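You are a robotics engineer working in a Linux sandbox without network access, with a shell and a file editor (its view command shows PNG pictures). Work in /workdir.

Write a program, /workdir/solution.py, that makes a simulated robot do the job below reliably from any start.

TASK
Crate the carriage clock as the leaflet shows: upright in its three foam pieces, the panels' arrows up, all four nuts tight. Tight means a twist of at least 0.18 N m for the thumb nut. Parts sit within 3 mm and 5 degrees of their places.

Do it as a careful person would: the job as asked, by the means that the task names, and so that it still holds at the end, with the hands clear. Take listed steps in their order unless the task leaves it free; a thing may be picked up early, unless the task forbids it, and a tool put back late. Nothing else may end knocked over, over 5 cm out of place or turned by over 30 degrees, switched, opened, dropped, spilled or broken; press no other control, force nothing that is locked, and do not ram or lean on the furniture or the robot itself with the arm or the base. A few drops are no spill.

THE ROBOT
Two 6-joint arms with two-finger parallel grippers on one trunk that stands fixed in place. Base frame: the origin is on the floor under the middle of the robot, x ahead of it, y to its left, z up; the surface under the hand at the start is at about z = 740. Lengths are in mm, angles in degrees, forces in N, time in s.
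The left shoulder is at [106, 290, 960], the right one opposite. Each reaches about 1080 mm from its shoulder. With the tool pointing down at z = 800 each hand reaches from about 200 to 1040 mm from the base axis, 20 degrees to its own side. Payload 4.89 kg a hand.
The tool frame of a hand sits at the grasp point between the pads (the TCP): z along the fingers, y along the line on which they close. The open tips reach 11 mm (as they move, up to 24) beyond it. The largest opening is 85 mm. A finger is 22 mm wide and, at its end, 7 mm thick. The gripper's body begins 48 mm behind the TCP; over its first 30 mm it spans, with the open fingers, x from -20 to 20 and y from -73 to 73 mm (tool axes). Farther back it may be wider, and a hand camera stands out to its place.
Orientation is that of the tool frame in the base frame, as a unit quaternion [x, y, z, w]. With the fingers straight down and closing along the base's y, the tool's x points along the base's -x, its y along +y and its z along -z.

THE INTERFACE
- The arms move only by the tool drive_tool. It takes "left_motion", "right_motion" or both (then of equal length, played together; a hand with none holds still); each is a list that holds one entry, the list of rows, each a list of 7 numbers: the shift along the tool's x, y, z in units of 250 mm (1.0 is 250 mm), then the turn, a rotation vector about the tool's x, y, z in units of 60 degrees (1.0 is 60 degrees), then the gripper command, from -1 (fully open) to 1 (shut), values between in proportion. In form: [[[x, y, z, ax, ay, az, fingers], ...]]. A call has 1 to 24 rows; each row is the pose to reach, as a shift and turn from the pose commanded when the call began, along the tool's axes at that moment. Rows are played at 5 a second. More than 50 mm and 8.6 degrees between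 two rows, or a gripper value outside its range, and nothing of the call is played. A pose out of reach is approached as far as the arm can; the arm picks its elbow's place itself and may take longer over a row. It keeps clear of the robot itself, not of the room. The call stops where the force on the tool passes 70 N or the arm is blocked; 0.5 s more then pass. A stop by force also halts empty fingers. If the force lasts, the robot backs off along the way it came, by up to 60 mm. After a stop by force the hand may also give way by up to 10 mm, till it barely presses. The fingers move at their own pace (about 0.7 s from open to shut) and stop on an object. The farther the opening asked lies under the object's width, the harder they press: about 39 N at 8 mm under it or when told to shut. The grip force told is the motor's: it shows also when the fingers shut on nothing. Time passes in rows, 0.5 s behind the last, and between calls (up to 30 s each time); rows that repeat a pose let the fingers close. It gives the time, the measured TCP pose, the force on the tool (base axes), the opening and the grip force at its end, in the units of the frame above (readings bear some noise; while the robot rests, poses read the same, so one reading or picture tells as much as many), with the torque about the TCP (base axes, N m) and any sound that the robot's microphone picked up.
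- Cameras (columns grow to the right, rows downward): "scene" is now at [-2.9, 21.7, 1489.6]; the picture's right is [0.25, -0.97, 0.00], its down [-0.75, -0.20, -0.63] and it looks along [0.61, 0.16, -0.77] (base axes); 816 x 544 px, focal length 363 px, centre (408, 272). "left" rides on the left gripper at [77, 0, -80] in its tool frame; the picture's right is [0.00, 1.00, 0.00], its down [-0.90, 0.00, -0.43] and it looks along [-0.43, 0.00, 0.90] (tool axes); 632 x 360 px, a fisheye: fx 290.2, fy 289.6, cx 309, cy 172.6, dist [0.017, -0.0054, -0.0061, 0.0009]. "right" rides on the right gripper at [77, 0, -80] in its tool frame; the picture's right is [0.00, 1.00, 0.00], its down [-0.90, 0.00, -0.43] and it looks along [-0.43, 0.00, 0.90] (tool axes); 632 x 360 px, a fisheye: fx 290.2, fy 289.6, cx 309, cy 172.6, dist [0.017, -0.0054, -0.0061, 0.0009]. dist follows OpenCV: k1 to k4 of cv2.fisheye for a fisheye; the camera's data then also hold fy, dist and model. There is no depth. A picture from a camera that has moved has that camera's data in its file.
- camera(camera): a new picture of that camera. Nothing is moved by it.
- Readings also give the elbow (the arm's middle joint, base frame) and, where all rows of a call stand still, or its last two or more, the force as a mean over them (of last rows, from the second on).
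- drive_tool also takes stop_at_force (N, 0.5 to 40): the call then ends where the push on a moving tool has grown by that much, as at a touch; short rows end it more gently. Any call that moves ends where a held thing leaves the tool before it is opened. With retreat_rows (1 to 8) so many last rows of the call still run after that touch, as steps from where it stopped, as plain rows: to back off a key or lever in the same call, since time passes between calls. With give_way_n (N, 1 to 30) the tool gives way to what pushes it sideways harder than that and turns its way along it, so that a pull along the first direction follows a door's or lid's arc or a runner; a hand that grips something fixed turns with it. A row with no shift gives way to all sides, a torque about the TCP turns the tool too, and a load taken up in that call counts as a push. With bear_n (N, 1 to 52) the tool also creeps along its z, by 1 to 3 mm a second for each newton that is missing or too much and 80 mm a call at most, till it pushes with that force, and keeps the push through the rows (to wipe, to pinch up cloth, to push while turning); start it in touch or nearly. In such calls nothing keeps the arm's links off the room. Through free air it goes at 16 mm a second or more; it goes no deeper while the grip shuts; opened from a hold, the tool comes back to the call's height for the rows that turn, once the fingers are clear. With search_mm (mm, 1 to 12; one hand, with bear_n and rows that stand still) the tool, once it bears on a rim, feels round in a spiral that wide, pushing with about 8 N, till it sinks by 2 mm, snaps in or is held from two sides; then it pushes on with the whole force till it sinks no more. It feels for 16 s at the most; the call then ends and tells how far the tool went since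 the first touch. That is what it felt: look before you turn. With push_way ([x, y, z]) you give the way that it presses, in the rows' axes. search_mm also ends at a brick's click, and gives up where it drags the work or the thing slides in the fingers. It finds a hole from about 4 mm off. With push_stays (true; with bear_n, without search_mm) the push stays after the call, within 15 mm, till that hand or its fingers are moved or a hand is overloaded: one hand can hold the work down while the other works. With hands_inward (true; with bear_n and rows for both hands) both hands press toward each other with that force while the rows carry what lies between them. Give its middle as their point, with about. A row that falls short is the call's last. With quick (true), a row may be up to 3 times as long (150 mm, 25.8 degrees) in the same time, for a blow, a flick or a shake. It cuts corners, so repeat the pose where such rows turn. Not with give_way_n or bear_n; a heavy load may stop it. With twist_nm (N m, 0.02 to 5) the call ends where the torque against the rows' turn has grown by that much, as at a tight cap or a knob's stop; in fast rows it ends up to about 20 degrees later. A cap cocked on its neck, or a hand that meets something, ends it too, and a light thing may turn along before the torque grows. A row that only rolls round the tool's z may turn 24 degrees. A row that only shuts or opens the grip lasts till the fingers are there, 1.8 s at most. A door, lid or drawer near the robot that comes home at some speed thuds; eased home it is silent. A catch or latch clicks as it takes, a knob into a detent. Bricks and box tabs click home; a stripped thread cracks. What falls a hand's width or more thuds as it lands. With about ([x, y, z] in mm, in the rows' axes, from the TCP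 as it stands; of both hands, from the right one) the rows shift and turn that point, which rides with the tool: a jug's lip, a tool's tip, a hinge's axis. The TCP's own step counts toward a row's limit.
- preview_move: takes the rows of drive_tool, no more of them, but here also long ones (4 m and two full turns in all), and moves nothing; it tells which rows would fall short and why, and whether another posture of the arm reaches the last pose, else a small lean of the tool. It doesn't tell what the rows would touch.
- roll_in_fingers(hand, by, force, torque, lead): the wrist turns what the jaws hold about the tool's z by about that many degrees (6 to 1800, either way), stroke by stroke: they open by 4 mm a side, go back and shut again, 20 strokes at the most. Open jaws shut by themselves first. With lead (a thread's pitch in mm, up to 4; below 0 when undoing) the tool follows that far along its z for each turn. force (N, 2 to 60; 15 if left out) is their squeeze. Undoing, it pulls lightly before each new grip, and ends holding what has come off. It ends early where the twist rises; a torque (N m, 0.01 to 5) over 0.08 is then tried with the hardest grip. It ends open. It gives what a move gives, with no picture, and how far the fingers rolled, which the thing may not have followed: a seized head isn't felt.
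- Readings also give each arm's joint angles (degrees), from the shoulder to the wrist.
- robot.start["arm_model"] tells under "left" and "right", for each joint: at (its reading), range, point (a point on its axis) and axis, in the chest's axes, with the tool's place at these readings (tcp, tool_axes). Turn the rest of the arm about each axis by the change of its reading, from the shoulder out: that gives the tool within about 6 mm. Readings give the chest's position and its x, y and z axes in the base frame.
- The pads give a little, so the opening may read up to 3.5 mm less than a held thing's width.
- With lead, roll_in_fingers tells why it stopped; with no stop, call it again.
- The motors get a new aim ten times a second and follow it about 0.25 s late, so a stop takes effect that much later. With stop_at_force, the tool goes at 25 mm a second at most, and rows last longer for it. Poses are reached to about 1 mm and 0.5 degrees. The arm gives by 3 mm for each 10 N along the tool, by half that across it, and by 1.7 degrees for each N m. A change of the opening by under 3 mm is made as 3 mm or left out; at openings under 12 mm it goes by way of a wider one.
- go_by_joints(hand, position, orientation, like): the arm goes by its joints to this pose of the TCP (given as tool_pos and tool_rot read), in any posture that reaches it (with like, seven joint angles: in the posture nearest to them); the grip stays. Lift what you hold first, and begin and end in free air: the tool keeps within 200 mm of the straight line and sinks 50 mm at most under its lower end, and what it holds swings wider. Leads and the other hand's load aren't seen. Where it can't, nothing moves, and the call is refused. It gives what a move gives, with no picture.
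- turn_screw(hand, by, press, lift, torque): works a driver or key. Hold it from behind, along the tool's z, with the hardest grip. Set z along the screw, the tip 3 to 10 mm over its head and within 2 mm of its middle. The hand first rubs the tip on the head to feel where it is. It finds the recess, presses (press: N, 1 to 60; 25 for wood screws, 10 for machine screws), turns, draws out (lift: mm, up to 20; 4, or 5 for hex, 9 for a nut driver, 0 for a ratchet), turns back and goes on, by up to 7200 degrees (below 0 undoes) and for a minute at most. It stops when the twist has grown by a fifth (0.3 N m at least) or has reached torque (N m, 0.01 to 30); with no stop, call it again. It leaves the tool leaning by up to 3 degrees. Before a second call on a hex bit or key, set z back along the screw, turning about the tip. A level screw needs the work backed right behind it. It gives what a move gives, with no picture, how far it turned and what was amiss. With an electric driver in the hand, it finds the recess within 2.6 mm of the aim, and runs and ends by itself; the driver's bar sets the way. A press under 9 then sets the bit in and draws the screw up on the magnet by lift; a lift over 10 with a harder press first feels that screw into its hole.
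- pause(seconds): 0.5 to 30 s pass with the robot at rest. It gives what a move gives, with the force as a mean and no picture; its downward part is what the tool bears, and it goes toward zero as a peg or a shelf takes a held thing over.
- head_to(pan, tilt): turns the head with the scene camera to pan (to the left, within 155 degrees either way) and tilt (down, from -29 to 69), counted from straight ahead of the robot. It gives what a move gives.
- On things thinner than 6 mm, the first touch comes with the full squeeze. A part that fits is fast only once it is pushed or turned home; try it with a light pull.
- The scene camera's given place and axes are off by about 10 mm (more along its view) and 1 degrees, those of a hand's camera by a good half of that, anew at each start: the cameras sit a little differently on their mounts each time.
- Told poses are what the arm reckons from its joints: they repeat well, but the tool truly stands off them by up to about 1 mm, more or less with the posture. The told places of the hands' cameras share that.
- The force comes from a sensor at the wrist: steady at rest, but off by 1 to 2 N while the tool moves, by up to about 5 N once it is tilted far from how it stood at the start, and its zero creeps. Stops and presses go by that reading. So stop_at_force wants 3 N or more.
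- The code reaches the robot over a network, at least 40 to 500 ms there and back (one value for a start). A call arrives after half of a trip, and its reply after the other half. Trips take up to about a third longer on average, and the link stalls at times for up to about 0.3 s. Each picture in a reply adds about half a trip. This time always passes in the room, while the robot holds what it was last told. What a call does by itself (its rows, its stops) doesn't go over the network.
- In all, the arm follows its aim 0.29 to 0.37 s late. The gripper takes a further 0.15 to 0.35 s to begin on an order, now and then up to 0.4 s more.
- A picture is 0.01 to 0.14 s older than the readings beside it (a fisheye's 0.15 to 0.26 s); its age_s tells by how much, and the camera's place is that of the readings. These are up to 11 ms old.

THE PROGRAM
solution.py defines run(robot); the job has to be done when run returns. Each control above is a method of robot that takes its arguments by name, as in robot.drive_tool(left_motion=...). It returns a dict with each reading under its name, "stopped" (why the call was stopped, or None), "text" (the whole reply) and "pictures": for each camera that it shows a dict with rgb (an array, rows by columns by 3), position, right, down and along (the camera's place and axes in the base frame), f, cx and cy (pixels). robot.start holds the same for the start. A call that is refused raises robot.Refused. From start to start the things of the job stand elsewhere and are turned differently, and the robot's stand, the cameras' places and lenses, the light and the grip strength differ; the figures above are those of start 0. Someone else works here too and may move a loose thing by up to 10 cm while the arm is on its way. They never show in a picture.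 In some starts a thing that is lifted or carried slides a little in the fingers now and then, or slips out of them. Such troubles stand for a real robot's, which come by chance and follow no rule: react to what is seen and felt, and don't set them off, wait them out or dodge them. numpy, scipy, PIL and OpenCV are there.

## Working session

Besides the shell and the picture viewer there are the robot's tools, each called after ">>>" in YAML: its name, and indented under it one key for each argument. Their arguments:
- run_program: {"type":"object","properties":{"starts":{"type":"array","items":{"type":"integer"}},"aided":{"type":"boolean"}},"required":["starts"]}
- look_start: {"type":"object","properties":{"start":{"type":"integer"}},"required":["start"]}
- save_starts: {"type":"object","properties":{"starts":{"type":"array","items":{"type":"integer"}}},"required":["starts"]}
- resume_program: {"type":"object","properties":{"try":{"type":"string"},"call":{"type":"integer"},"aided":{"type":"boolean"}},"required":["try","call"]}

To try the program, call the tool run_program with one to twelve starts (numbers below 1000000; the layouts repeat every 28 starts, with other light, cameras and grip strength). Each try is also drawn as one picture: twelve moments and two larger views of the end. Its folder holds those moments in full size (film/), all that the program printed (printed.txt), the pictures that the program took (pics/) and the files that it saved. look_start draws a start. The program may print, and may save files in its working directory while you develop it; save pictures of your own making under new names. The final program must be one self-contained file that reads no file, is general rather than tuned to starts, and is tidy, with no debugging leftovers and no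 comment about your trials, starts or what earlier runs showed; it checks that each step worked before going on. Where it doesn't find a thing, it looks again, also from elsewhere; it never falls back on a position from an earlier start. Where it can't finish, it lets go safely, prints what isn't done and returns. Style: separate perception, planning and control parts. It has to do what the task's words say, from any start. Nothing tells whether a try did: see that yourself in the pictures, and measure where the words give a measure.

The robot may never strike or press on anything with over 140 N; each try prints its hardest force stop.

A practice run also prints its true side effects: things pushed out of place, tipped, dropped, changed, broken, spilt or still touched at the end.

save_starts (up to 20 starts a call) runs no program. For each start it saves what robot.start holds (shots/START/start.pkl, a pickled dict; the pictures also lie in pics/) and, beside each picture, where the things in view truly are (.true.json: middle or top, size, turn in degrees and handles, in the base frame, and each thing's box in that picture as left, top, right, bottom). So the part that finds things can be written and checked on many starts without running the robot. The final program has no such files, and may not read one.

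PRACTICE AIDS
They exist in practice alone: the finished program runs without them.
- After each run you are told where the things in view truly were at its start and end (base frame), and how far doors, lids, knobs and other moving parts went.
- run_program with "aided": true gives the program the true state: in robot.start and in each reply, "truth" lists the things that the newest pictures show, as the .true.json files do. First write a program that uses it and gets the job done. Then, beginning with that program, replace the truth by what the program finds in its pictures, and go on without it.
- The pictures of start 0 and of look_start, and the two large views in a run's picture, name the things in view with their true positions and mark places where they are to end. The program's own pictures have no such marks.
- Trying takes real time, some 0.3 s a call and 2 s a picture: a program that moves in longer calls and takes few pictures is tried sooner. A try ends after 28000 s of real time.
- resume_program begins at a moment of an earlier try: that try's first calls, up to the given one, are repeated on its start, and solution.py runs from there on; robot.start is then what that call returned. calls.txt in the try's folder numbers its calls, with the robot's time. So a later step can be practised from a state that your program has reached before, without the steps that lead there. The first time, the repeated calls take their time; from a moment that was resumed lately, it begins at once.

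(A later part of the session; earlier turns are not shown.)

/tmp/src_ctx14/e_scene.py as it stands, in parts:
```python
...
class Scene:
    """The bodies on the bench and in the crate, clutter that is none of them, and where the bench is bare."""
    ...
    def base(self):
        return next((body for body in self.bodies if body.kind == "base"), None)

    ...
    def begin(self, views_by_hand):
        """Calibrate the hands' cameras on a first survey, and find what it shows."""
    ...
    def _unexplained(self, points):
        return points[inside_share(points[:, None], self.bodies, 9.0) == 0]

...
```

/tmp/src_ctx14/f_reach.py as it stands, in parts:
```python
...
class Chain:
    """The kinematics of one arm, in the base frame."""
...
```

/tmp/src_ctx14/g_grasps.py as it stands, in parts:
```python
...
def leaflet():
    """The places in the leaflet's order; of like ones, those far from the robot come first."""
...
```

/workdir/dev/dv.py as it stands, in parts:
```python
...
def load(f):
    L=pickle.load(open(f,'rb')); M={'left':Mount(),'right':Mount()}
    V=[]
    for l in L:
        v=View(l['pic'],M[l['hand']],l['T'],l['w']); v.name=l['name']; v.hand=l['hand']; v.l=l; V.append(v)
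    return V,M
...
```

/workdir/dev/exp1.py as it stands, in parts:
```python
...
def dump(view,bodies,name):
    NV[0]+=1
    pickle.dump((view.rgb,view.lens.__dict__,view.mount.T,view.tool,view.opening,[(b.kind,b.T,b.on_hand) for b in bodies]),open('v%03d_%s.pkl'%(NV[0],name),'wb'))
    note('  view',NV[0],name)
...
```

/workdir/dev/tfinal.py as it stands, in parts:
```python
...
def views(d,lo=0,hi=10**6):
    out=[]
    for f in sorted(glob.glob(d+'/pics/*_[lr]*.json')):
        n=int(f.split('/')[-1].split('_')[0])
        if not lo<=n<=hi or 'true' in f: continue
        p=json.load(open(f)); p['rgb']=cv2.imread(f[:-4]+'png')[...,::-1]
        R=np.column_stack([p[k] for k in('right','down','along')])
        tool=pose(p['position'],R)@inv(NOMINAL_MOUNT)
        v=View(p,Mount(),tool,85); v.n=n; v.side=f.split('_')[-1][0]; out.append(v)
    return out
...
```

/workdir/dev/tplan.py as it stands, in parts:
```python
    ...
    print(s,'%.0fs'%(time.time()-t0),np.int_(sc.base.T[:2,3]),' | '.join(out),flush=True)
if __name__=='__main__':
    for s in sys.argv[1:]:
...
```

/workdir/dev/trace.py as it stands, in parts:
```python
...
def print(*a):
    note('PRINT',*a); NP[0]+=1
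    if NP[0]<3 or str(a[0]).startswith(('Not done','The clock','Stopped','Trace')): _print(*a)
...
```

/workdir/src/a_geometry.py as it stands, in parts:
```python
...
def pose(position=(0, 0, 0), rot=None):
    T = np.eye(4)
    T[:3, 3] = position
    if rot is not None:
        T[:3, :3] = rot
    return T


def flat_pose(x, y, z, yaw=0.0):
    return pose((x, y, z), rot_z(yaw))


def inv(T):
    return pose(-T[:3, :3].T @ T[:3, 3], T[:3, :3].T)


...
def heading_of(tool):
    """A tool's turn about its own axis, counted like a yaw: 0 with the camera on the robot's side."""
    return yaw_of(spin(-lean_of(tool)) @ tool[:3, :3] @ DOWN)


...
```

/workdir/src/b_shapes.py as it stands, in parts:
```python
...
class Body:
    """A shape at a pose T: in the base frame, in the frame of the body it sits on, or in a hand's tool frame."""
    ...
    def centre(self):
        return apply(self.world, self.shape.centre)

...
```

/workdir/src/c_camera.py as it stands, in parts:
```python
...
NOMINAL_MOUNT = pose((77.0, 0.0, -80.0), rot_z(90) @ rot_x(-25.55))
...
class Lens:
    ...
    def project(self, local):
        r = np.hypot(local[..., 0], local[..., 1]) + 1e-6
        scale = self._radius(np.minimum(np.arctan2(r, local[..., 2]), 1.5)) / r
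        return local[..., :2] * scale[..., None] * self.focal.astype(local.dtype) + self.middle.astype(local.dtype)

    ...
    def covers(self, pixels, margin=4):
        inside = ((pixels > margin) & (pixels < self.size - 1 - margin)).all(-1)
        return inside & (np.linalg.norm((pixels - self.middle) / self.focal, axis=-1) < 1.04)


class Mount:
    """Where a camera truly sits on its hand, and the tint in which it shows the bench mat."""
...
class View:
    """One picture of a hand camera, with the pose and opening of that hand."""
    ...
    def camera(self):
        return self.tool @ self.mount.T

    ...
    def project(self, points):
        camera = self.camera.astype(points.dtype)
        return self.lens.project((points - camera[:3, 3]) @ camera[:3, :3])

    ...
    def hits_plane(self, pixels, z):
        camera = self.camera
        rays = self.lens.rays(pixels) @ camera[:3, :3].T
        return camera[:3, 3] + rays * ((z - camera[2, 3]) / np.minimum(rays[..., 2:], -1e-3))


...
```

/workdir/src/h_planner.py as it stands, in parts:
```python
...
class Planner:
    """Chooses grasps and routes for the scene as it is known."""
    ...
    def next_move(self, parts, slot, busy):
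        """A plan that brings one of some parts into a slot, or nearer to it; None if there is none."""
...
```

View /tmp/a.png

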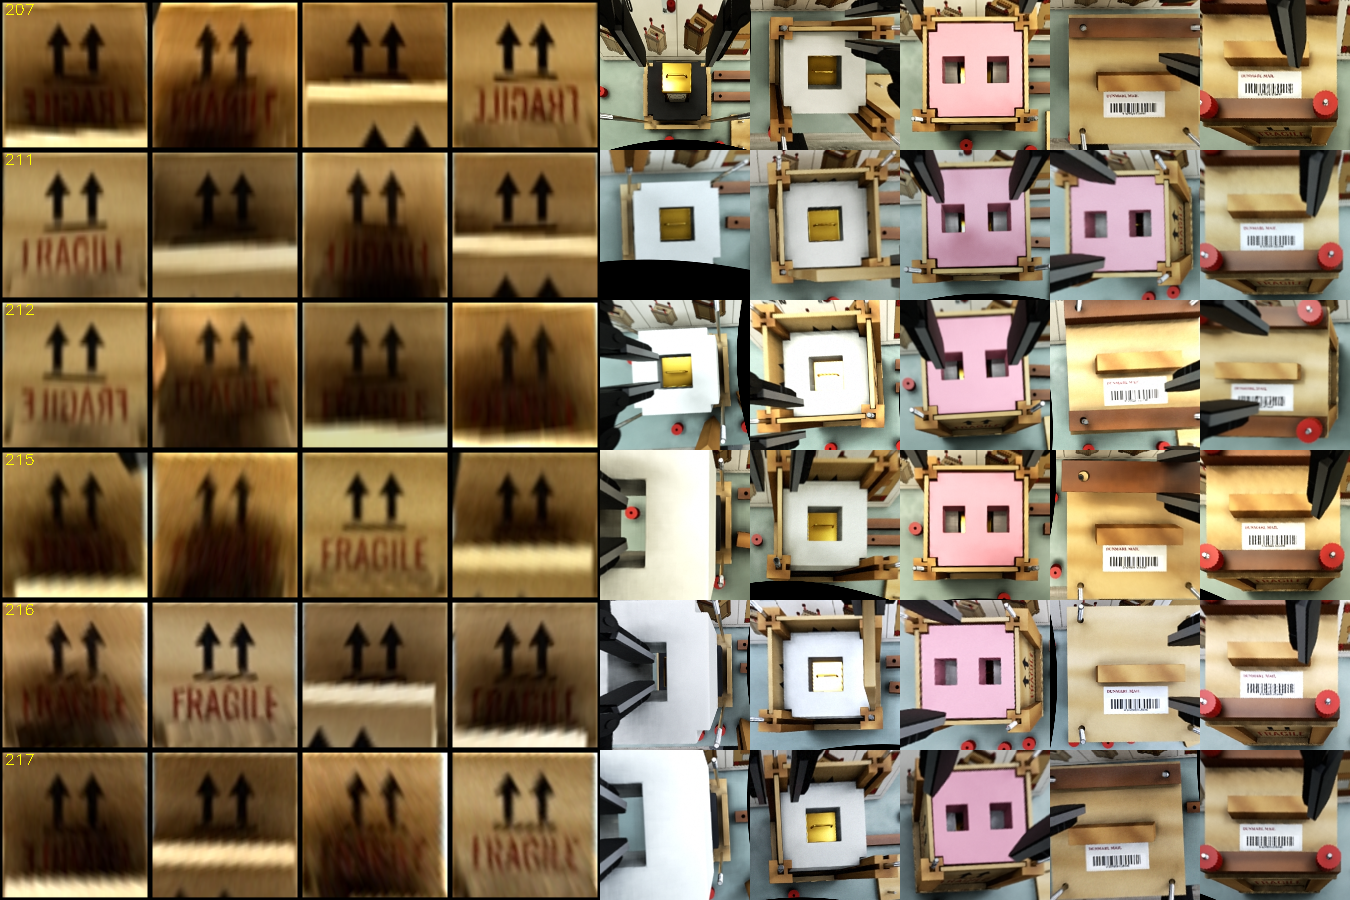

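>>> run_program:
  starts: [221,197,198,199,202,206]

```text
start 221: the program ran to its end; ended at 1992 s after 608 calls; force stops 0; side effects: none; picture: runs/030_start221/film.png
truly, at the start (base frame, mm): crate base middle [569.0, 173.0, 826.0], turned -95.0 degrees; foam cradle middle [476.0, 346.0, 757.0], turned -92.0 degrees; foam collar middle [711.0, 547.0, 767.0], turned -136.0 degrees; foam pad middle [515.0, 538.0, 750.0], turned 153.0 degrees; carriage clock middle [605.0, 346.0, 778.0], turned 47.0 degrees; corner post middle [398.0, -75.0, 795.0], turned -171.0 degrees; side panel middle [442.0, -237.0, 800.0], turned -91.0 degrees; corner post middle [472.0, 9.0, 803.0], turned -161.0 degrees; side panel middle [482.0, -238.0, 800.0], turned -91.0 degrees; corner post middle [537.0, -123.0, 795.0], turned -171.0 degrees; side panel middle [522.0, -239.0, 800.0], turned -91.0 degrees; corner post middle [561.0, 38.0, 777.0], turned 166.0 degrees; side panel middle [562.0, -239.0, 800.0], turned -91.0 degrees; crate top middle [759.0, -213.0, 750.0], turned -92.0 degrees; clamp bar middle [585.0, -35.0, 746.0], turned -93.0 degrees; clamp bar middle [638.0, -69.0, 746.0], turned -91.0 degrees
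truly, at the end (base frame, mm): crate base middle [566.0, 172.0, 826.0], turned -95.0 degrees; corner post middle [627.0, 97.0, 821.0], turned 83.0 degrees; corner post middle [504.0, 245.0, 821.0], turned -94.0 degrees; side panel middle [559.0, 104.0, 820.0], turned 175.0 degrees; corner post middle [492.0, 111.0, 821.0], turned -8.0 degrees; side panel middle [499.0, 178.0, 820.0], turned -95.0 degrees; crate top middle [566.0, 172.0, 886.0], turned -95.0 degrees; clamp bar middle [634.0, 167.0, 888.0], turned -95.0 degrees; clamp bar middle [499.0, 178.0, 888.0], turned -95.0 degrees; thumb nut middle [504.0, 246.0, 901.0], turned -41.0 degrees; thumb nut middle [492.0, 111.0, 901.0], turned 88.0 degrees; thumb nut middle [640.0, 233.0, 901.0], turned -129.0 degrees; thumb nut middle [627.0, 98.0, 901.0], turned 107.0 degrees; label middle [534.0, -675.0, 815.0], turned -90.0 degrees; label feeder middle [571.0, -675.0, 777.0], turned -90.0 degrees; yellow lead middle [519.0, 684.0, 742.0]
post: the post did not go in
The clock is crated.

start 197: the program ran to its end; ended at 2198 s after 591 calls; force stops 0; side effects: none; picture: runs/030_start197/film.png
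truly, at the start (base frame, mm): crate base middle [575.0, 95.0, 826.0], turned -90.0 degrees; foam cradle middle [467.0, 321.0, 757.0], turned -6.0 degrees; foam collar middle [722.0, 471.0, 767.0], turned -30.0 degrees; foam pad middle [481.0, 488.0, 750.0], turned -106.0 degrees; carriage clock middle [621.0, 296.0, 778.0], turned -7.0 degrees; corner post middle [438.0, -110.0, 803.0], turned -83.0 degrees; side panel middle [425.0, -299.0, 800.0], turned -89.0 degrees; corner post middle [447.0, -177.0, 803.0], turned 7.0 degrees; side panel middle [465.0, -298.0, 800.0], turned -89.0 degrees; corner post middle [526.0, -147.0, 803.0], turned -9.0 degrees; side panel middle [505.0, -297.0, 800.0], turned -89.0 degrees; corner post middle [510.0, -30.0, 776.0], turned 1.0 degrees; side panel middle [545.0, -296.0, 800.0], turned -89.0 degrees; crate top middle [696.0, -283.0, 750.0], turned -86.0 degrees; clamp bar middle [580.0, -90.0, 746.0], turned -90.0 degrees; clamp bar middle [638.0, -90.0, 746.0], turned -90.0 degrees
truly, at the end (base frame, mm): crate base middle [572.0, 96.0, 826.0], turned -91.0 degrees; side panel middle [570.0, 27.0, 820.0], turned -1.0 degrees; corner post middle [639.0, 27.0, 821.0], turned 89.0 degrees; side panel middle [503.0, 98.0, 820.0], turned -91.0 degrees; corner post middle [502.0, 28.0, 821.0], turned -2.0 degrees; corner post middle [505.0, 166.0, 821.0], turned -91.0 degrees; crate top middle [573.0, 96.0, 886.0], turned -91.0 degrees; clamp bar middle [505.0, 96.0, 888.0], turned -90.0 degrees; clamp bar middle [640.0, 94.0, 888.0], turned -91.0 degrees; thumb nut middle [641.0, 163.0, 901.0], turned 100.0 degrees; thumb nut middle [505.0, 165.0, 901.0], turned 97.0 degrees; thumb nut middle [503.0, 29.0, 901.0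], turned -12.0 degrees; thumb nut middle [639.0, 27.0, 901.0], turned -80.0 degrees; label middle [534.0, -725.0, 815.0], turned -90.0 degrees; label feeder middle [571.0, -725.0, 777.0], turned -90.0 degrees; white lead middle [519.0, 740.0, 742.0]
post: the post lies otherwise than planned
post: the post lies otherwise than planned
pad: the pad is not where it was
The clock is crated.

start 198: the program ran to its end; ended at 2065 s after 576 calls; force stops 0; side effects: none; picture: runs/030_start198/film.png
truly, at the start (base frame, mm): crate base middle [575.0, 45.0, 826.0], turned -90.0 degrees; foam cradle middle [483.0, 258.0, 757.0], turned -92.0 degrees; foam collar middle [678.0, 453.0, 767.0], turned -111.0 degrees; foam pad middle [489.0, 438.0, 750.0], turned -100.0 degrees; carriage clock middle [744.0, 303.0, 778.0], turned -23.0 degrees; corner post middle [399.0, -145.0, 795.0], turned 176.0 degrees; side panel middle [433.0, -336.0, 800.0], turned -95.0 degrees; corner post middle [441.0, -194.0, 803.0], turned 0.0 degrees; side panel middle [473.0, -340.0, 800.0], turned -95.0 degrees; corner post middle [602.0, -194.0, 767.0], turned -89.0 degrees; side panel middle [513.0, -343.0, 800.0], turned -95.0 degrees; corner post middle [529.0, -73.0, 795.0], turned -176.0 degrees; side panel middle [553.0, -346.0, 800.0], turned -95.0 degrees; crate top middle [706.0, -324.0, 750.0], turned -89.0 degrees; clamp bar middle [580.0, -140.0, 746.0], turned -90.0 degrees; clamp bar middle [638.0, -140.0, 746.0], turned -90.0 degrees
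truly, at the end (base frame, mm): crate base middle [572.0, 42.0, 826.0], turned -93.0 degrees; corner post middle [507.0, 114.0, 821.0], turned -93.0 degrees; corner post middle [500.0, -24.0, 821.0], turned -3.0 degrees; side panel middle [568.0, -27.0, 820.0], turned 177.0 degrees; corner post middle [636.0, -30.0, 821.0], turned 87.0 degrees; side panel middle [504.0, 46.0, 820.0], turned -93.0 degrees; crate top middle [572.0, 42.0, 886.0], turned -93.0 degrees; clamp bar middle [641.0, 38.0, 888.0], turned 87.0 degrees; clamp bar middle [504.0, 46.0, 888.0], turned 87.0 degrees; thumb nut middle [643.0, 106.0, 901.0], turned -103.0 degrees; thumb nut middle [500.0, -23.0, 901.0], turned 11.0 degrees; thumb nut middle [507.0, 113.0, 901.0], turned 57.0 degrees; thumb nut middle [636.0, -30.0, 901.0], turned 29.0 degrees; label middle [534.0, -775.0, 815.0], turned -90.0 degrees; white lead middle [519.0, 690.0, 742.0]; label feeder middle [571.0, -775.0, 777.0], turned -90.0 degrees
The clock is crated.

start 199: the program ran to its end; ended at 4699 s after 947 calls; force stops 1, the hardest at 70 N; side effects: none; picture: runs/030_start199/film.png
truly, at the start (base frame, mm): crate base middle [675.0, 145.0, 826.0], turned -90.0 degrees; foam cradle middle [579.0, 382.0, 757.0], turned -5.0 degrees; foam collar middle [752.0, 526.0, 767.0], turned 3.0 degrees; foam pad middle [590.0, 572.0, 750.0], turned -90.0 degrees; carriage clock middle [702.0, 397.0, 778.0], turned 95.0 degrees; corner post middle [523.0, 84.0, 755.0], turned -167.0 degrees; side panel middle [554.0, -246.0, 800.0], turned -108.0 degrees; corner post middle [494.0, -165.0, 755.0], turned 166.0 degrees; side panel middle [588.0, -258.0, 800.0], turned -108.0 degrees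; corner post middle [594.0, -80.0, 803.0], turned 22.0 degrees; side panel middle [626.0, -270.0, 800.0], turned -108.0 degrees; corner post middle [597.0, -5.0, 803.0], turned -169.0 degrees; side panel middle [664.0, -283.0, 800.0], turned -108.0 degrees; crate top middle [863.0, -238.0, 750.0], turned 1.0 degrees; clamp bar middle [672.0, -67.0, 746.0], turned -88.0 degrees; clamp bar middle [750.0, -42.0, 746.0], turned -93.0 degrees
truly, at the end (base frame, mm): crate base middle [660.0, 145.0, 826.0], turned -90.0 degrees; corner post middle [591.0, 78.0, 821.0], turned 90.0 degrees; corner post middle [592.0, 213.0, 821.0], turned -1.0 degrees; corner post middle [727.0, 77.0, 821.0], turned 87.0 degrees; side panel middle [591.0, 146.0, 820.0], turned 89.0 degrees; side panel middle [659.0, 78.0, 820.0], turned 180.0 degrees; crate top middle [660.0, 145.0, 886.0], turned -90.0 degrees; clamp bar middle [727.0, 146.0, 888.0], turned 89.0 degrees; clamp bar middle [593.0, 147.0, 888.0], turned 90.0 degrees; thumb nut middle [728.0, 213.0, 901.0], turned -21.0 degrees; thumb nut middle [592.0, 214.0, 901.0], turned 151.0 degrees; thumb nut middle [727.0, 77.0, 901.0], turned 29.0 degrees; thumb nut middle [591.0, 78.0, 901.0], turned -66.0 degrees; label middle [634.0, -675.0, 815.0], turned -90.0 degrees; yellow lead middle [619.0, 684.0, 742.0]; label feeder middle [671.0, -675.0, 777.0], turned -90.0 degrees
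post: the post lies otherwise than planned
bar: the bar is not where it was
bar: the bar lies otherwise than planned
nut: no way was found to take the nut
nut: no way was found to take the nut
nut: the nut does not get tight
nut: the nut does not get tight
nut: the nut does not get tight
nut: the nut does not get tight
nut: the nut does not get tight
nut: the nut does not get tight
nut: the nut does not get tight
nut: the nut does not get tight
Stopped: the nut could not be put in.
Not done: nut

start 202: the program ran to its end; ended at 2061 s after 609 calls; force stops 0; side effects: none; picture: runs/030_start202/film.png
truly, at the start (base frame, mm): crate base middle [725.0, 45.0, 826.0], turned -90.0 degrees; foam cradle middle [722.0, 225.0, 757.0], turned -91.0 degrees; foam collar middle [913.0, 362.0, 767.0], turned 85.0 degrees; foam pad middle [631.0, 384.0, 750.0], turned -90.0 degrees; carriage clock middle [760.0, 479.0, 778.0], turned 18.0 degrees; corner post middle [588.0, 127.0, 795.0], turned -11.0 degrees; side panel middle [591.0, -392.0, 800.0], turned -78.0 degrees; corner post middle [580.0, 57.0, 795.0], turned -166.0 degrees; side panel middle [630.0, -383.0, 800.0], turned -78.0 degrees; corner post middle [652.0, -189.0, 803.0], turned 98.0 degrees; side panel middle [669.0, -375.0, 800.0], turned -78.0 degrees; corner post middle [692.0, -69.0, 777.0], turned -90.0 degrees; side panel middle [708.0, -367.0, 800.0], turned -78.0 degrees; crate top middle [855.0, -332.0, 750.0], turned -94.0 degrees; clamp bar middle [730.0, -140.0, 746.0], turned -90.0 degrees; clamp bar middle [788.0, -140.0, 746.0], turned -90.0 degrees
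truly, at the end (base frame, mm): crate base middle [718.0, 49.0, 826.0], turned -90.0 degrees; corner post middle [650.0, -19.0, 821.0], turned 0.0 degrees; corner post middle [651.0, 118.0, 821.0], turned -91.0 degrees; corner post middle [785.0, -19.0, 821.0], turned 89.0 degrees; side panel middle [718.0, -19.0, 820.0], turned 0.0 degrees; side panel middle [650.0, 49.0, 820.0], turned 90.0 degrees; crate top middle [719.0, 49.0, 886.0], turned -90.0 degrees; clamp bar middle [787.0, 48.0, 888.0], turned -90.0 degrees; clamp bar middle [651.0, 49.0, 888.0], turned -91.0 degrees; thumb nut middle [786.0, -19.0, 901.0], turned 1.0 degrees; thumb nut middle [787.0, 117.0, 901.0], turned -179.0 degrees; thumb nut middle [650.0, -18.0, 901.0], turned -57.0 degrees; thumb nut middle [651.0, 118.0, 901.0], turned -99.0 degrees; label middle [684.0, -775.0, 815.0], turned -90.0 degrees; white lead middle [669.0, 690.0, 742.0]; white lead middle [669.0, 796.0, 742.0]
clock: the clock is not where it was
clock: the clock does not sit right
The clock is crated.

start 206: the program ran to its end; ended at 2126 s after 600 calls; force stops 0; side effects: none; picture: runs/030_start206/film.png
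truly, at the start (base frame, mm): crate base middle [525.0, 146.0, 826.0], turned -90.0 degrees; foam cradle middle [460.0, 337.0, 757.0], turned -89.0 degrees; foam collar middle [728.0, 520.0, 767.0], turned -148.0 degrees; foam pad middle [518.0, 535.0, 750.0], turned -111.0 degrees; carriage clock middle [576.0, 341.0, 778.0], turned -85.0 degrees; corner post middle [388.0, 57.0, 755.0], turned 146.0 degrees; side panel middle [382.0, -241.0, 800.0], turned -92.0 degrees; corner post middle [350.0, -96.0, 795.0], turned -89.0 degrees; side panel middle [422.0, -243.0, 800.0], turned -92.0 degrees; corner post middle [464.0, -118.0, 803.0], turned 91.0 degrees; side panel middle [462.0, -244.0, 800.0], turned -92.0 degrees; corner post middle [437.0, 22.0, 770.0], turned -174.0 degrees; side panel middle [502.0, -246.0, 800.0], turned -92.0 degrees; crate top middle [687.0, -229.0, 750.0], turned -88.0 degrees; clamp bar middle [534.0, -49.0, 746.0], turned -92.0 degrees; clamp bar middle [588.0, -40.0, 746.0], turned -90.0 degrees
truly, at the end (base frame, mm): crate base middle [522.0, 146.0, 826.0], turned -91.0 degrees; corner post middle [453.0, 80.0, 821.0], turned 88.0 degrees; side panel middle [455.0, 147.0, 820.0], turned -91.0 degrees; corner post middle [588.0, 77.0, 821.0], turned 87.0 degrees; corner post middle [456.0, 216.0, 821.0], turned 0.0 degrees; side panel middle [520.0, 79.0, 820.0], turned 179.0 degrees; crate top middle [523.0, 145.0, 886.0], turned -91.0 degrees; clamp bar middle [590.0, 144.0, 888.0], turned 88.0 degrees; clamp bar middle [455.0, 146.0, 888.0], turned -91.0 degrees; thumb nut middle [592.0, 213.0, 901.0], turned -87.0 degrees; thumb nut middle [456.0, 215.0, 901.0], turned -100.0 degrees; thumb nut middle [453.0,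 79.0, 901.0], turned 11.0 degrees; thumb nut middle [589.0, 77.0, 901.0], turned -99.0 degrees; label middle [484.0, -675.0, 815.0], turned -90.0 degrees; label feeder middle [521.0, -675.0, 777.0], turned -90.0 degrees; yellow lead middle [469.0, 684.0, 742.0]
post: the post lies otherwise than planned
The clock is crated.
```

```bash
cd /workdir && cp solution.py /tmp/solution_final_030.py && cp -r src /tmp/src_final_030 && awk '{print $1,$2,$4}' runs/030_start199/calls.txt | awk 'NR>500' | awk '{k=$3; if(k=="drive_tool")k="d"; if(k=="camera")k="c"; if(k=="roll_in_fingers"){printf "\n%s R@%s ",$1,$2} else printf "%s ",k}'; echo; ls runs/030_start199/film; ls runs/030_start199/pics | grep png | tail -220 | tr '\n' ' '
```

```text
501 R@1442.8 d 
503 R@1508.3 
504 R@1547.3 d d c d d c d c d d d c d c d c d d d 
524 R@1681.6 d 
526 R@1746.8 
527 R@1781.7 d d c d d d c d c d d d c d d c d d d d d c d c d d d c d c d c d d d 
563 R@1961.7 d 
565 R@2026.3 
566 R@2062.0 d d c d c d c d c d c d c d c d d c c d c c d c c d c c d c c d c c d c c d c c d c c d c c d c c d c c d d c d c d c d c d c d c d c d d c d c d d d c d d c d d d d d d c d c d d d c d d c d d d d d c d c d d d c d c d c d d d 
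681 R@2426.3 d 
683 R@2489.5 
684 R@2505.9 
685 R@2508.7 
686 R@2511.3 d d d c d c d c d c d c d c d c d c d d d c d c d c d d d 
716 R@2641.0 d 
718 R@2705.8 
719 R@2768.6 
720 R@2809.4 
721 R@2812.0 d d d c d c d c d c d c d c d c d c d d d c d c d c d d d 
751 R@2941.7 d 
753 R@3008.2 
754 R@3050.3 
755 R@3053.0 
756 R@3055.6 d d d c d c d c d c d c d c d c d c d d d c d c d c d d d 
786 R@3185.8 d 
788 R@3251.2 
789 R@3294.3 
790 R@3358.5 
791 R@3361.1 d d d c d c d c d c d c d c d c d c d d d c d c d c d d d 
821 R@3493.6 d 
823 R@3559.1 
824 R@3561.8 
825 R@3564.4 
826 R@3567.0 d d d c d c d c d c d c d c d c d c d d d c d c d c d d d 
856 R@3697.7 d 
858 R@3762.7 
859 R@3833.4 
860 R@3895.2 
861 R@3933.7 d d d c d c d c d c d c d c d c d c d d d c d c d c d d d 
891 R@4065.7 d 
893 R@4130.5 
894 R@4194.1 
895 R@4256.2 
896 R@4272.4 d d d c d c d c d c d c d c d c d c d d d c d c d c d d d 
926 R@4402.9 d 
928 R@4467.8 
929 R@4531.5 
930 R@4594.5 
931 R@4658.1 d d d d c d c d c d c d c d c d 
00_0s.png
01_48s.png
02_197s.png
03_319s.png
04_639s.png
05_976s.png
06_1340s.png
07_1782s.png
08_2556s.png
09_3186s.png
10_4194s.png
11_4699s.png
266_left.png 270_left.png 272_left.png 282_left.png 286_left.png 288_left.png 293_left.png 296_left.png 298_left.png 311_left.png 313_left.png 315_left.png 320_left.png 323_left.png 325_left.png 338_left.png 342_right.png 344_right.png 346_right.png 350_right.png 352_right.png 355_right.png 367_right.png 369_right.png 372_right.png 376_right.png 380_right.png 382_right.png 395_right.png 400_left.png 403_left.png 405_left.png 409_left.png 412_left.png 414_left.png 420_left.png 422_left.png 424_left.png 426_left.png 428_left.png 430_left.png 432_left.png 437_right.png 440_right.png 442_right.png 446_right.png 449_right.png 451_right.png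 457_right.png 462_left.png 465_left.png 467_left.png 470_left.png 472_left.png 474_left.png 476_left.png 478_left.png 480_left.png 486_left.png 493_left.png 495_left.png 499_left.png 504_left.png 506_left.png 513_left.png 519_left.png 521_left.png 525_left.png 529_left.png 531_left.png 537_left.png 541_left.png 543_left.png 547_left.png 549_left.png 551_left.png 563_left.png 566_left.png 568_left.png 572_left.png 574_left.png 576_left.png 588_left.png 592_left.png 594_left.png 598_left.png 601_left.png 607_left.png 609_left.png 613_left.png 615_left.png 617_left.png 629_left.png 631_left.png 633_left.png 635_left.png 637_left.png 639_left.png 641_left.png 644_left.png 645_right.png 647_left.png 648_right.png 650_left.png 651_right.png 653_left.png 654_right.png 656_left.png 657_right.png 659_left.png 660_right.png 662_left.png 663_right.png 666_left.png 667_right.png 669_left.png 670_right.png 672_left.png 673_right.png 675_left.png 676_right.png 678_left.png 679_right.png 682_left.png 684_left.png 686_left.png 688_left.png 690_left.png 692_left.png 694_left.png 697_left.png 699_left.png 704_left.png 707_left.png 714_left.png 716_left.png 720_left.png 723_left.png 729_left.png 731_left.png 735_left.png 737_left.png 739_left.png 753_left.png 755_left.png 757_left.png 759_left.png 761_left.png 763_left.png 765_left.png 767_left.png 772_left.png 774_left.png 776_left.png 790_left.png 792_left.png 794_left.png 796_left.png 798_left.png 800_left.png 803_left.png 805_left.png 809_left.png 811_left.png 813_left.png 827_left.png 829_left.png 831_left.png 833_left.png 835_left.png 837_left.png 839_left.png 841_left.png 845_left.png 847_left.png 849_left.png 864_left.png 866_left.png 868_left.png 870_left.png 872_left.png 874_left.png 876_left.png 878_left.png 882_left.png 884_left.png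 886_left.png 900_left.png 902_left.png 904_left.png 906_left.png 908_left.png 910_left.png 912_left.png 914_left.png 918_left.png 920_left.png 922_left.png 936_left.png 938_left.png 940_left.png 942_left.png 944_left.png 947_left.png 949_left.png 951_left.png 955_left.png 957_left.png 959_left.png 973_left.png 975_left.png 977_left.png 979_left.png 981_left.png 983_left.png 985_left.png 987_left.png 991_left.png 993_left.png 995_left.png 
```

View /workdir/runs/030_start199/film.png

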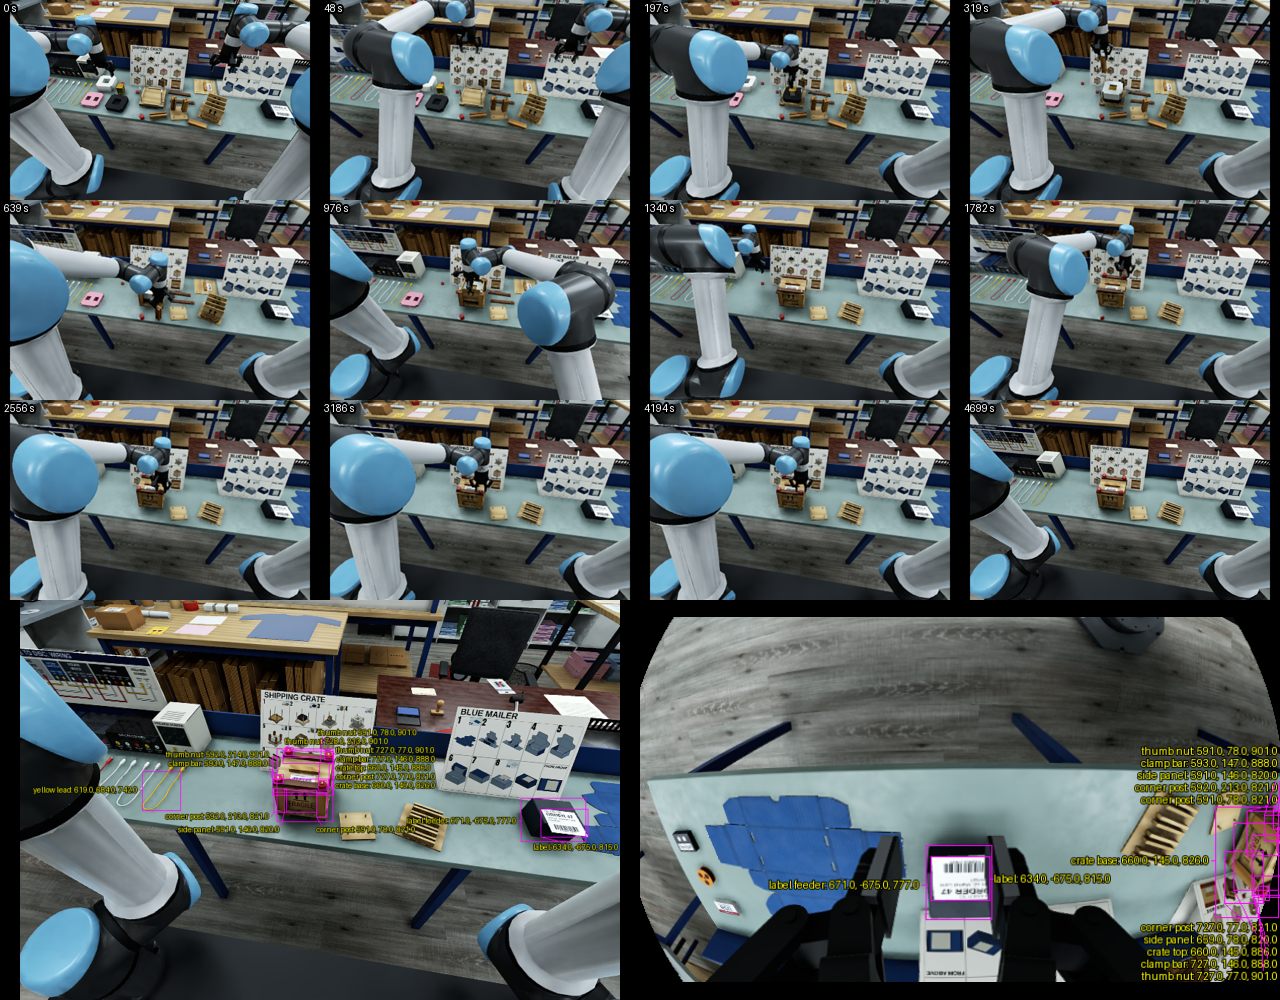

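```bash
cd /workdir && sed -n 670,690p runs/030_start199/calls.txt && cat > solution.py <<'EOF'
import numpy as np
def run(robot):
    log=open('log.txt','w')
    def show(tag,r):
        print(tag,r['t'],r['left_tool_pos'],'F',r['left_force'],'M',r['left_ft_torque'],'w',r['left_grip_width'],r['left_finger_force'],'|',r.get('stopped'),'|',{k:v for k,v in r.items() if not k.startswith(('left','right','chest','head')) and k not in('t','text','pictures','stopped')},file=log,flush=True)
    show('start',robot.start); print(robot.start['text'],file=log)
    robot.camera(camera='left')
    for k in range(4):
        r=robot.roll_in_fingers(hand='left',by=1080,lead=1.0,torque=0.3); show('roll',r)
        robot.camera(camera='left')
    print(open('log.txt').read()[-3000:])
EOF
python3 - <<'EOF'
import cv2,numpy as np
ims=[cv2.imread('/workdir/runs/030_start199/pics/%d_left.png'%n) for n in (731,735,737,739,753,755,774,776,790)]
cv2.imwrite('/tmp/a.png',np.vstack([np.hstack(ims[i:i+3]) for i in (0,3,6)]))
EOF
grep -h "roll " runs/028_*/log.txt | sed 's/.*w [0-9.]* [0-9.]* //' | cut -c1-170 | sed 's/[0-9]\+/N/g' | sort | uniq -c | sort -rn | head; grep -h "roll_" runs/02*/log.txt | sed 's/.* w [0-9.]* [0-9.]* //; s/ M .*//' | sed 's/[0-9][0-9.]*/N/g' | sort | uniq -c | sort -rn | head -20
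```

```text
670 2342.2 s drive_tool
671 2344.1 s drive_tool
672 2350.3 s drive_tool
673 2350.8 s camera
674 2354.9 s drive_tool
675 2355.3 s camera
676 2357.6 s drive_tool
677 2358.1 s camera
678 2360.8 s drive_tool
679 2363.7 s drive_tool
680 2366.0 s drive_tool
681 2426.3 s roll_in_fingers
682 2427.7 s drive_tool
683 2489.5 s roll_in_fingers
684 2505.9 s roll_in_fingers
685 2508.7 s roll_in_fingers
686 2511.3 s roll_in_fingers
687 2513.4 s drive_tool
688 2516.7 s drive_tool
689 2518.8 s drive_tool
690 2519.3 s camera
     94  {'fingers rolled': N, 'strokes': N} 
     47 the twist at the wrist rose to the torque asked for {'fingers rolled': N, 'strokes': N} 
```

View /tmp/a.png

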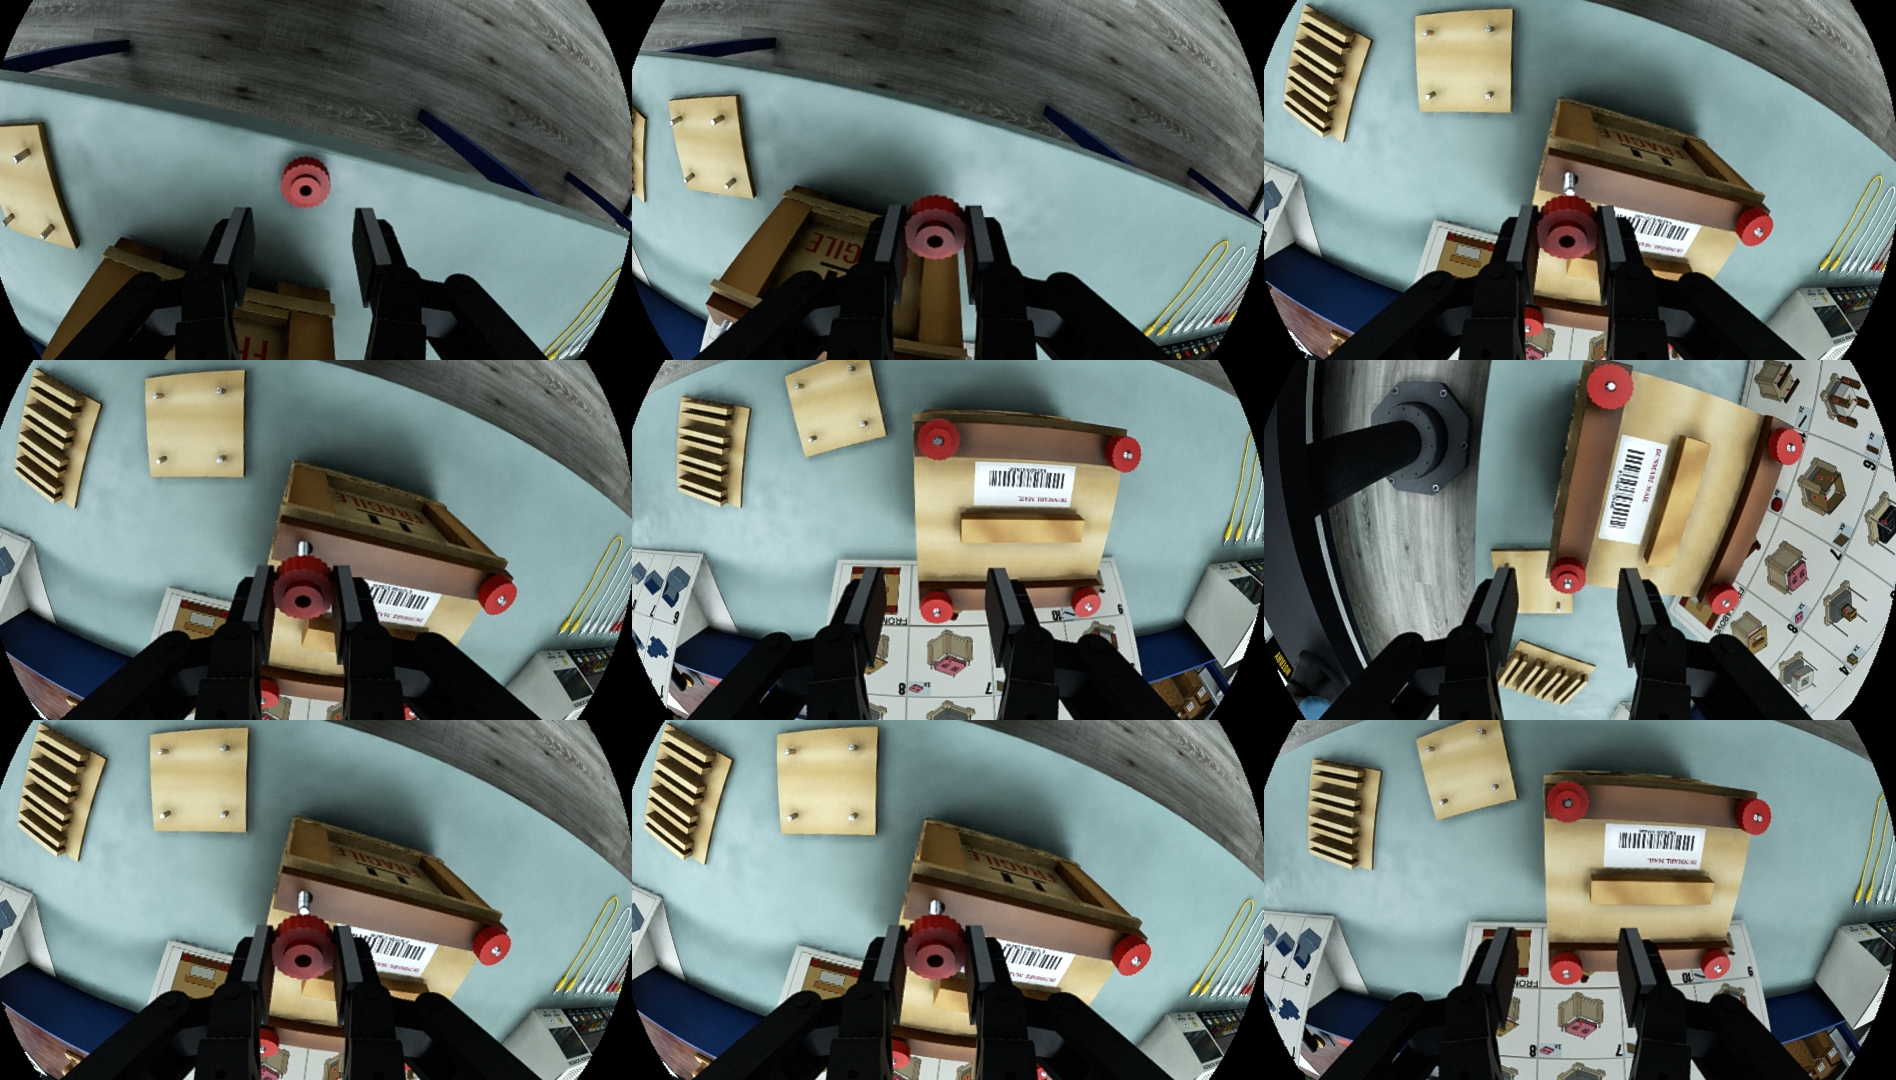

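```bash
cd /workdir && cp /tmp/solution_final_030.py solution.py && cat > dev/tspot.py <<'EOF'
"""tspot.py RUNDIR x y z half [lo hi]: crops round a point from all the pictures of a final-build run"""
import sys,glob,json
from h_planner import *
def views(d,lo=0,hi=10**6):
    out=[]
    for f in sorted(glob.glob(d+'/pics/*_[lr]*.json')):
        n=int(f.split('/')[-1].split('_')[0])
        if not lo<=n<=hi or 'true' in f: continue
        p=json.load(open(f)); p['rgb']=cv2.imread(f[:-4]+'png')[...,::-1]
        R=np.column_stack([p[k] for k in('right','down','along')])
        tool=pose(p['position'],R)@inv(NOMINAL_MOUNT)
        v=View(p,Mount(),tool,85); v.n=n; v.side=f.split('_')[-1][0]; out.append(v)
    return out
if __name__=='__main__':
    P=np.array(list(map(float,sys.argv[2:5]))); half=float(sys.argv[5]); tiles=[]
    for v in views(sys.argv[1],*map(int,sys.argv[6:8])):
        px=v.project(P[None])[0]; dist=np.linalg.norm(P-v.camera[:3,3])
        if not v.lens.covers(px[None],25)[0] or dist>520: continue
        r=max(8,int(290*half/dist)); t=cv2.getRectSubPix(v.rgb,(2*r,2*r),tuple(map(float,px)))
        t=cv2.resize(t,(150,150),interpolation=cv2.INTER_CUBIC); cv2.putText(t,str(v.n)+v.side,(2,14),0,.5,(255,255,0),1); tiles.append(t)
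    tiles=tiles[::max(1,-(-len(tiles)//70))]
    while len(tiles)%10: tiles.append(np.zeros_like(tiles[0]))
    cv2.imwrite('/tmp/a.png',np.vstack([np.hstack(tiles[i:i+10]) for i in range(0,len(tiles),10)])[...,::-1])
EOF
cat runs/030_start199/pics/731_left.json; dev/py - <<'EOF'
from tspot import *
v=views('/workdir/runs/030_start199',731,731)[0]
P=v.hits_plane(np.array([[305.,185]]),750)[0]; print(P)
import os; os.system('dev/py dev/tspot.py runs/030_start199 %f %f 750 55 0 735'%(P[0],P[1]))
EOF
```

```text
{"position": [427.8, 169.8, 887.8], "right": [-0.2569, 0.9664, 0.0027], "down": [0.8719, 0.2305, 0.432], "along": [0.4169, 0.1133, -0.9019], "f": 290.2, "cx": 309.0, "cy": 172.6, "fy": 289.6, "dist": [0.017, -0.0054, -0.0061, 0.0009], "model": "fisheye", "age_s": 0.234}[499.20883908 186.93421218 750.        ]
```

View /tmp/a.png

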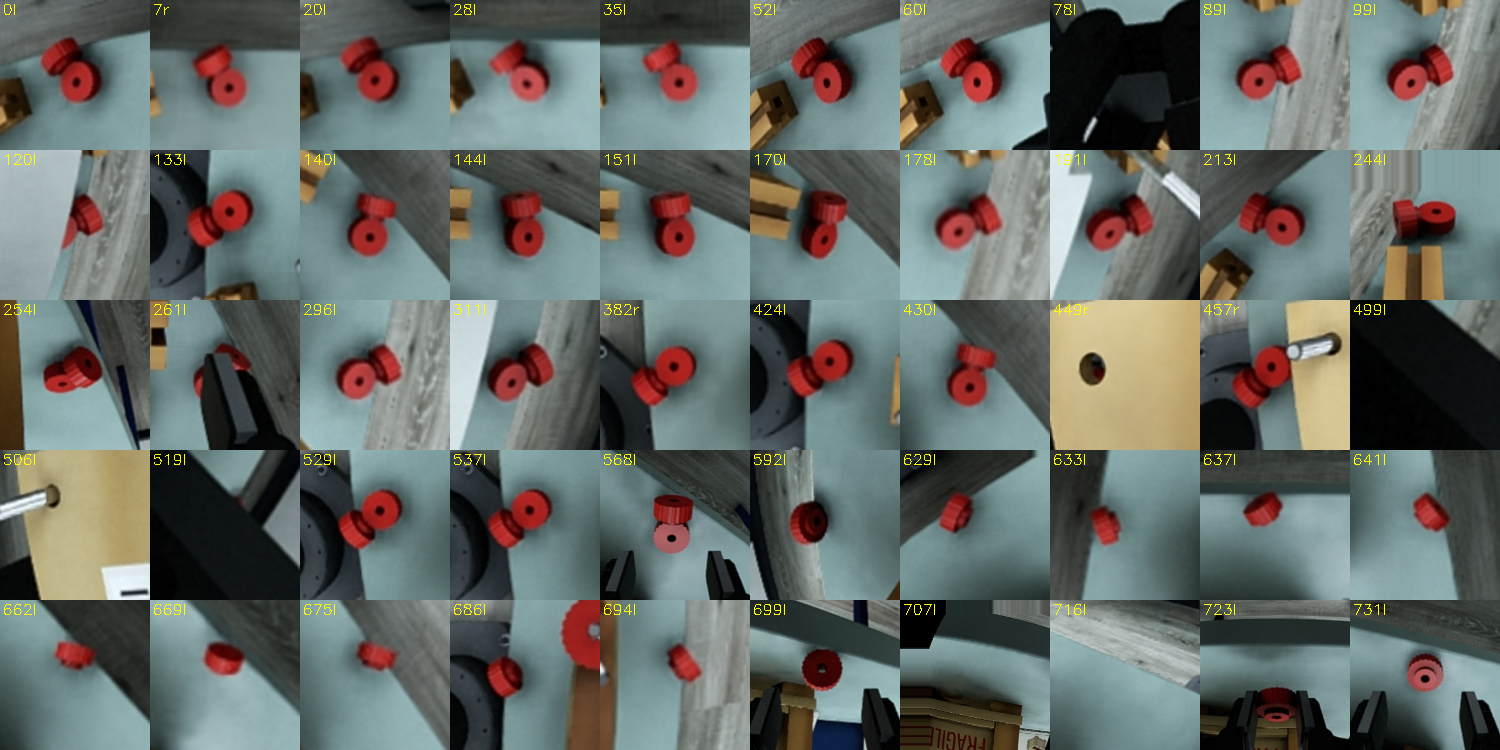

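```bash
cd /workdir && cat > dev/t199.py <<'EOF'
from tspot import *
import pickle,os,time
np.set_printoptions(suppress=True,precision=2,linewidth=170)
import builtins; builtins.note=lambda *a: print(*a)
D='/workdir/runs/030_start199'
def load():
    V=views(D); ms={h:Mount() for h in 'lr'}
    for v in V: v.mount=ms[v.side]
    if not os.path.exists('/tmp/s199.pkl'):
        s=Scene(); s.begin([[v for v in V[2:26] if v.side==h] for h in 'lr'])
        pickle.dump(dict(b=[(b.kind,b.T) for b in s.bodies],clutter=s.clutter,bare=s.bare,m={h:(m.T,m.tint) for h,m in ms.items()}),open('/tmp/s199.pkl','wb'))
    st=pickle.load(open('/tmp/s199.pkl','rb'))
    for h,m in ms.items(): m.T,m.tint=st['m'][h]
    s=Scene(); s.clutter,s.bare=st['clutter'],st['bare']
    s.bodies=[Body(k,T) for k,T in st['b'] if k in('base','rack','pegboard')]
    s.base.T=flat_pose(660,145,740,-90)
    for sl in leaflet()[:-1]: s.bodies.append(Body(sl.kind,sl.T,sits_on=s.base,slot=sl))
    s.clutter=s._unexplained(s.clutter)
    z=pickle.load(open(glob.glob('/workdir/runs/028_start181/state_00.pkl')[0],'rb'))['start']
    P=Planner(s,{h:Chain(z['arm_model'][h],pose(z['chest position'],np.transpose(z['chest axes']))) for h in ('left','right')})
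    return {v.n:v for v in V},s,P,[Body(k,T) for k,T in st['b'] if k=='nut']
if __name__=='__main__':
    V,s,P,nuts=load()
    print(list(V)[:28])
    for n in nuts: print('nut',n.centre,'axis',n.T[:3,2])
    n=min(nuts,key=lambda n:n.centre[0])
    s.bodies.append(n); t=time.time(); plan=P.next_move([n],leaflet()[-1],'left'); print(plan and (plan.side,plan.grasp.lean,plan.goal),P.cost,time.time()-t)
    import tspot
    ims=[V[k].rgb for k in (697,699,704,707,714,716,720,723,729)]
    cv2.imwrite('/tmp/a.png',np.vstack([np.hstack(ims[i:i+3]) for i in (0,3,6)])[...,::-1])
    for k in (697,699,704,707,714,716,720,723,729): print(k,V[k].tool[:3,3],'z',V[k].tool[:3,2],'head %.0f'%heading_of(V[k].tool))
EOF
dev/py dev/t199.py
```

```text
[0, 2, 3, 6, 7, 9, 10, 13, 14, 17, 18, 20, 21, 24, 25, 28, 29, 31, 32, 35, 36, 39, 40, 42, 43, 48, 52, 54]
nut [716.17 274.75 747.28] axis [0. 0. 1.]
nut [790.2  417.79 747.26] axis [0. 0. 1.]
nut [507.44 193.91 747.39] axis [ 0. -0.  1.]
nut [490.46 182.98 752.25] axis [-0.85 -0.53 -0.02]
None inf 0.2729218006134033
697 [416.33 139.73 833.22] z [ 0.61  0.35 -0.71] head 34
699 [450.68 159.94 794.75] z [ 0.62  0.35 -0.7 ] head 33
704 [475.56 174.4  892.58] z [ 0.63  0.33 -0.71] head 32
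707 [499.07 273.29 791.29] z [ 0.61  0.35 -0.71] head 30
714 [600.9  331.5  811.48] z [-0.75 -0.44 -0.5 ] head 30
716 [560.81 308.95 782.62] z [-0.76 -0.43 -0.49] head 30
720 [528.31 290.91 919.2 ] z [-0.75 -0.44 -0.49] head 30
723 [492.41 190.95 792.63] z [ 0.5   0.   -0.87] head 0
729 [501.62 189.9  861.88] z [-0.01  0.   -1.  ] head 15
```

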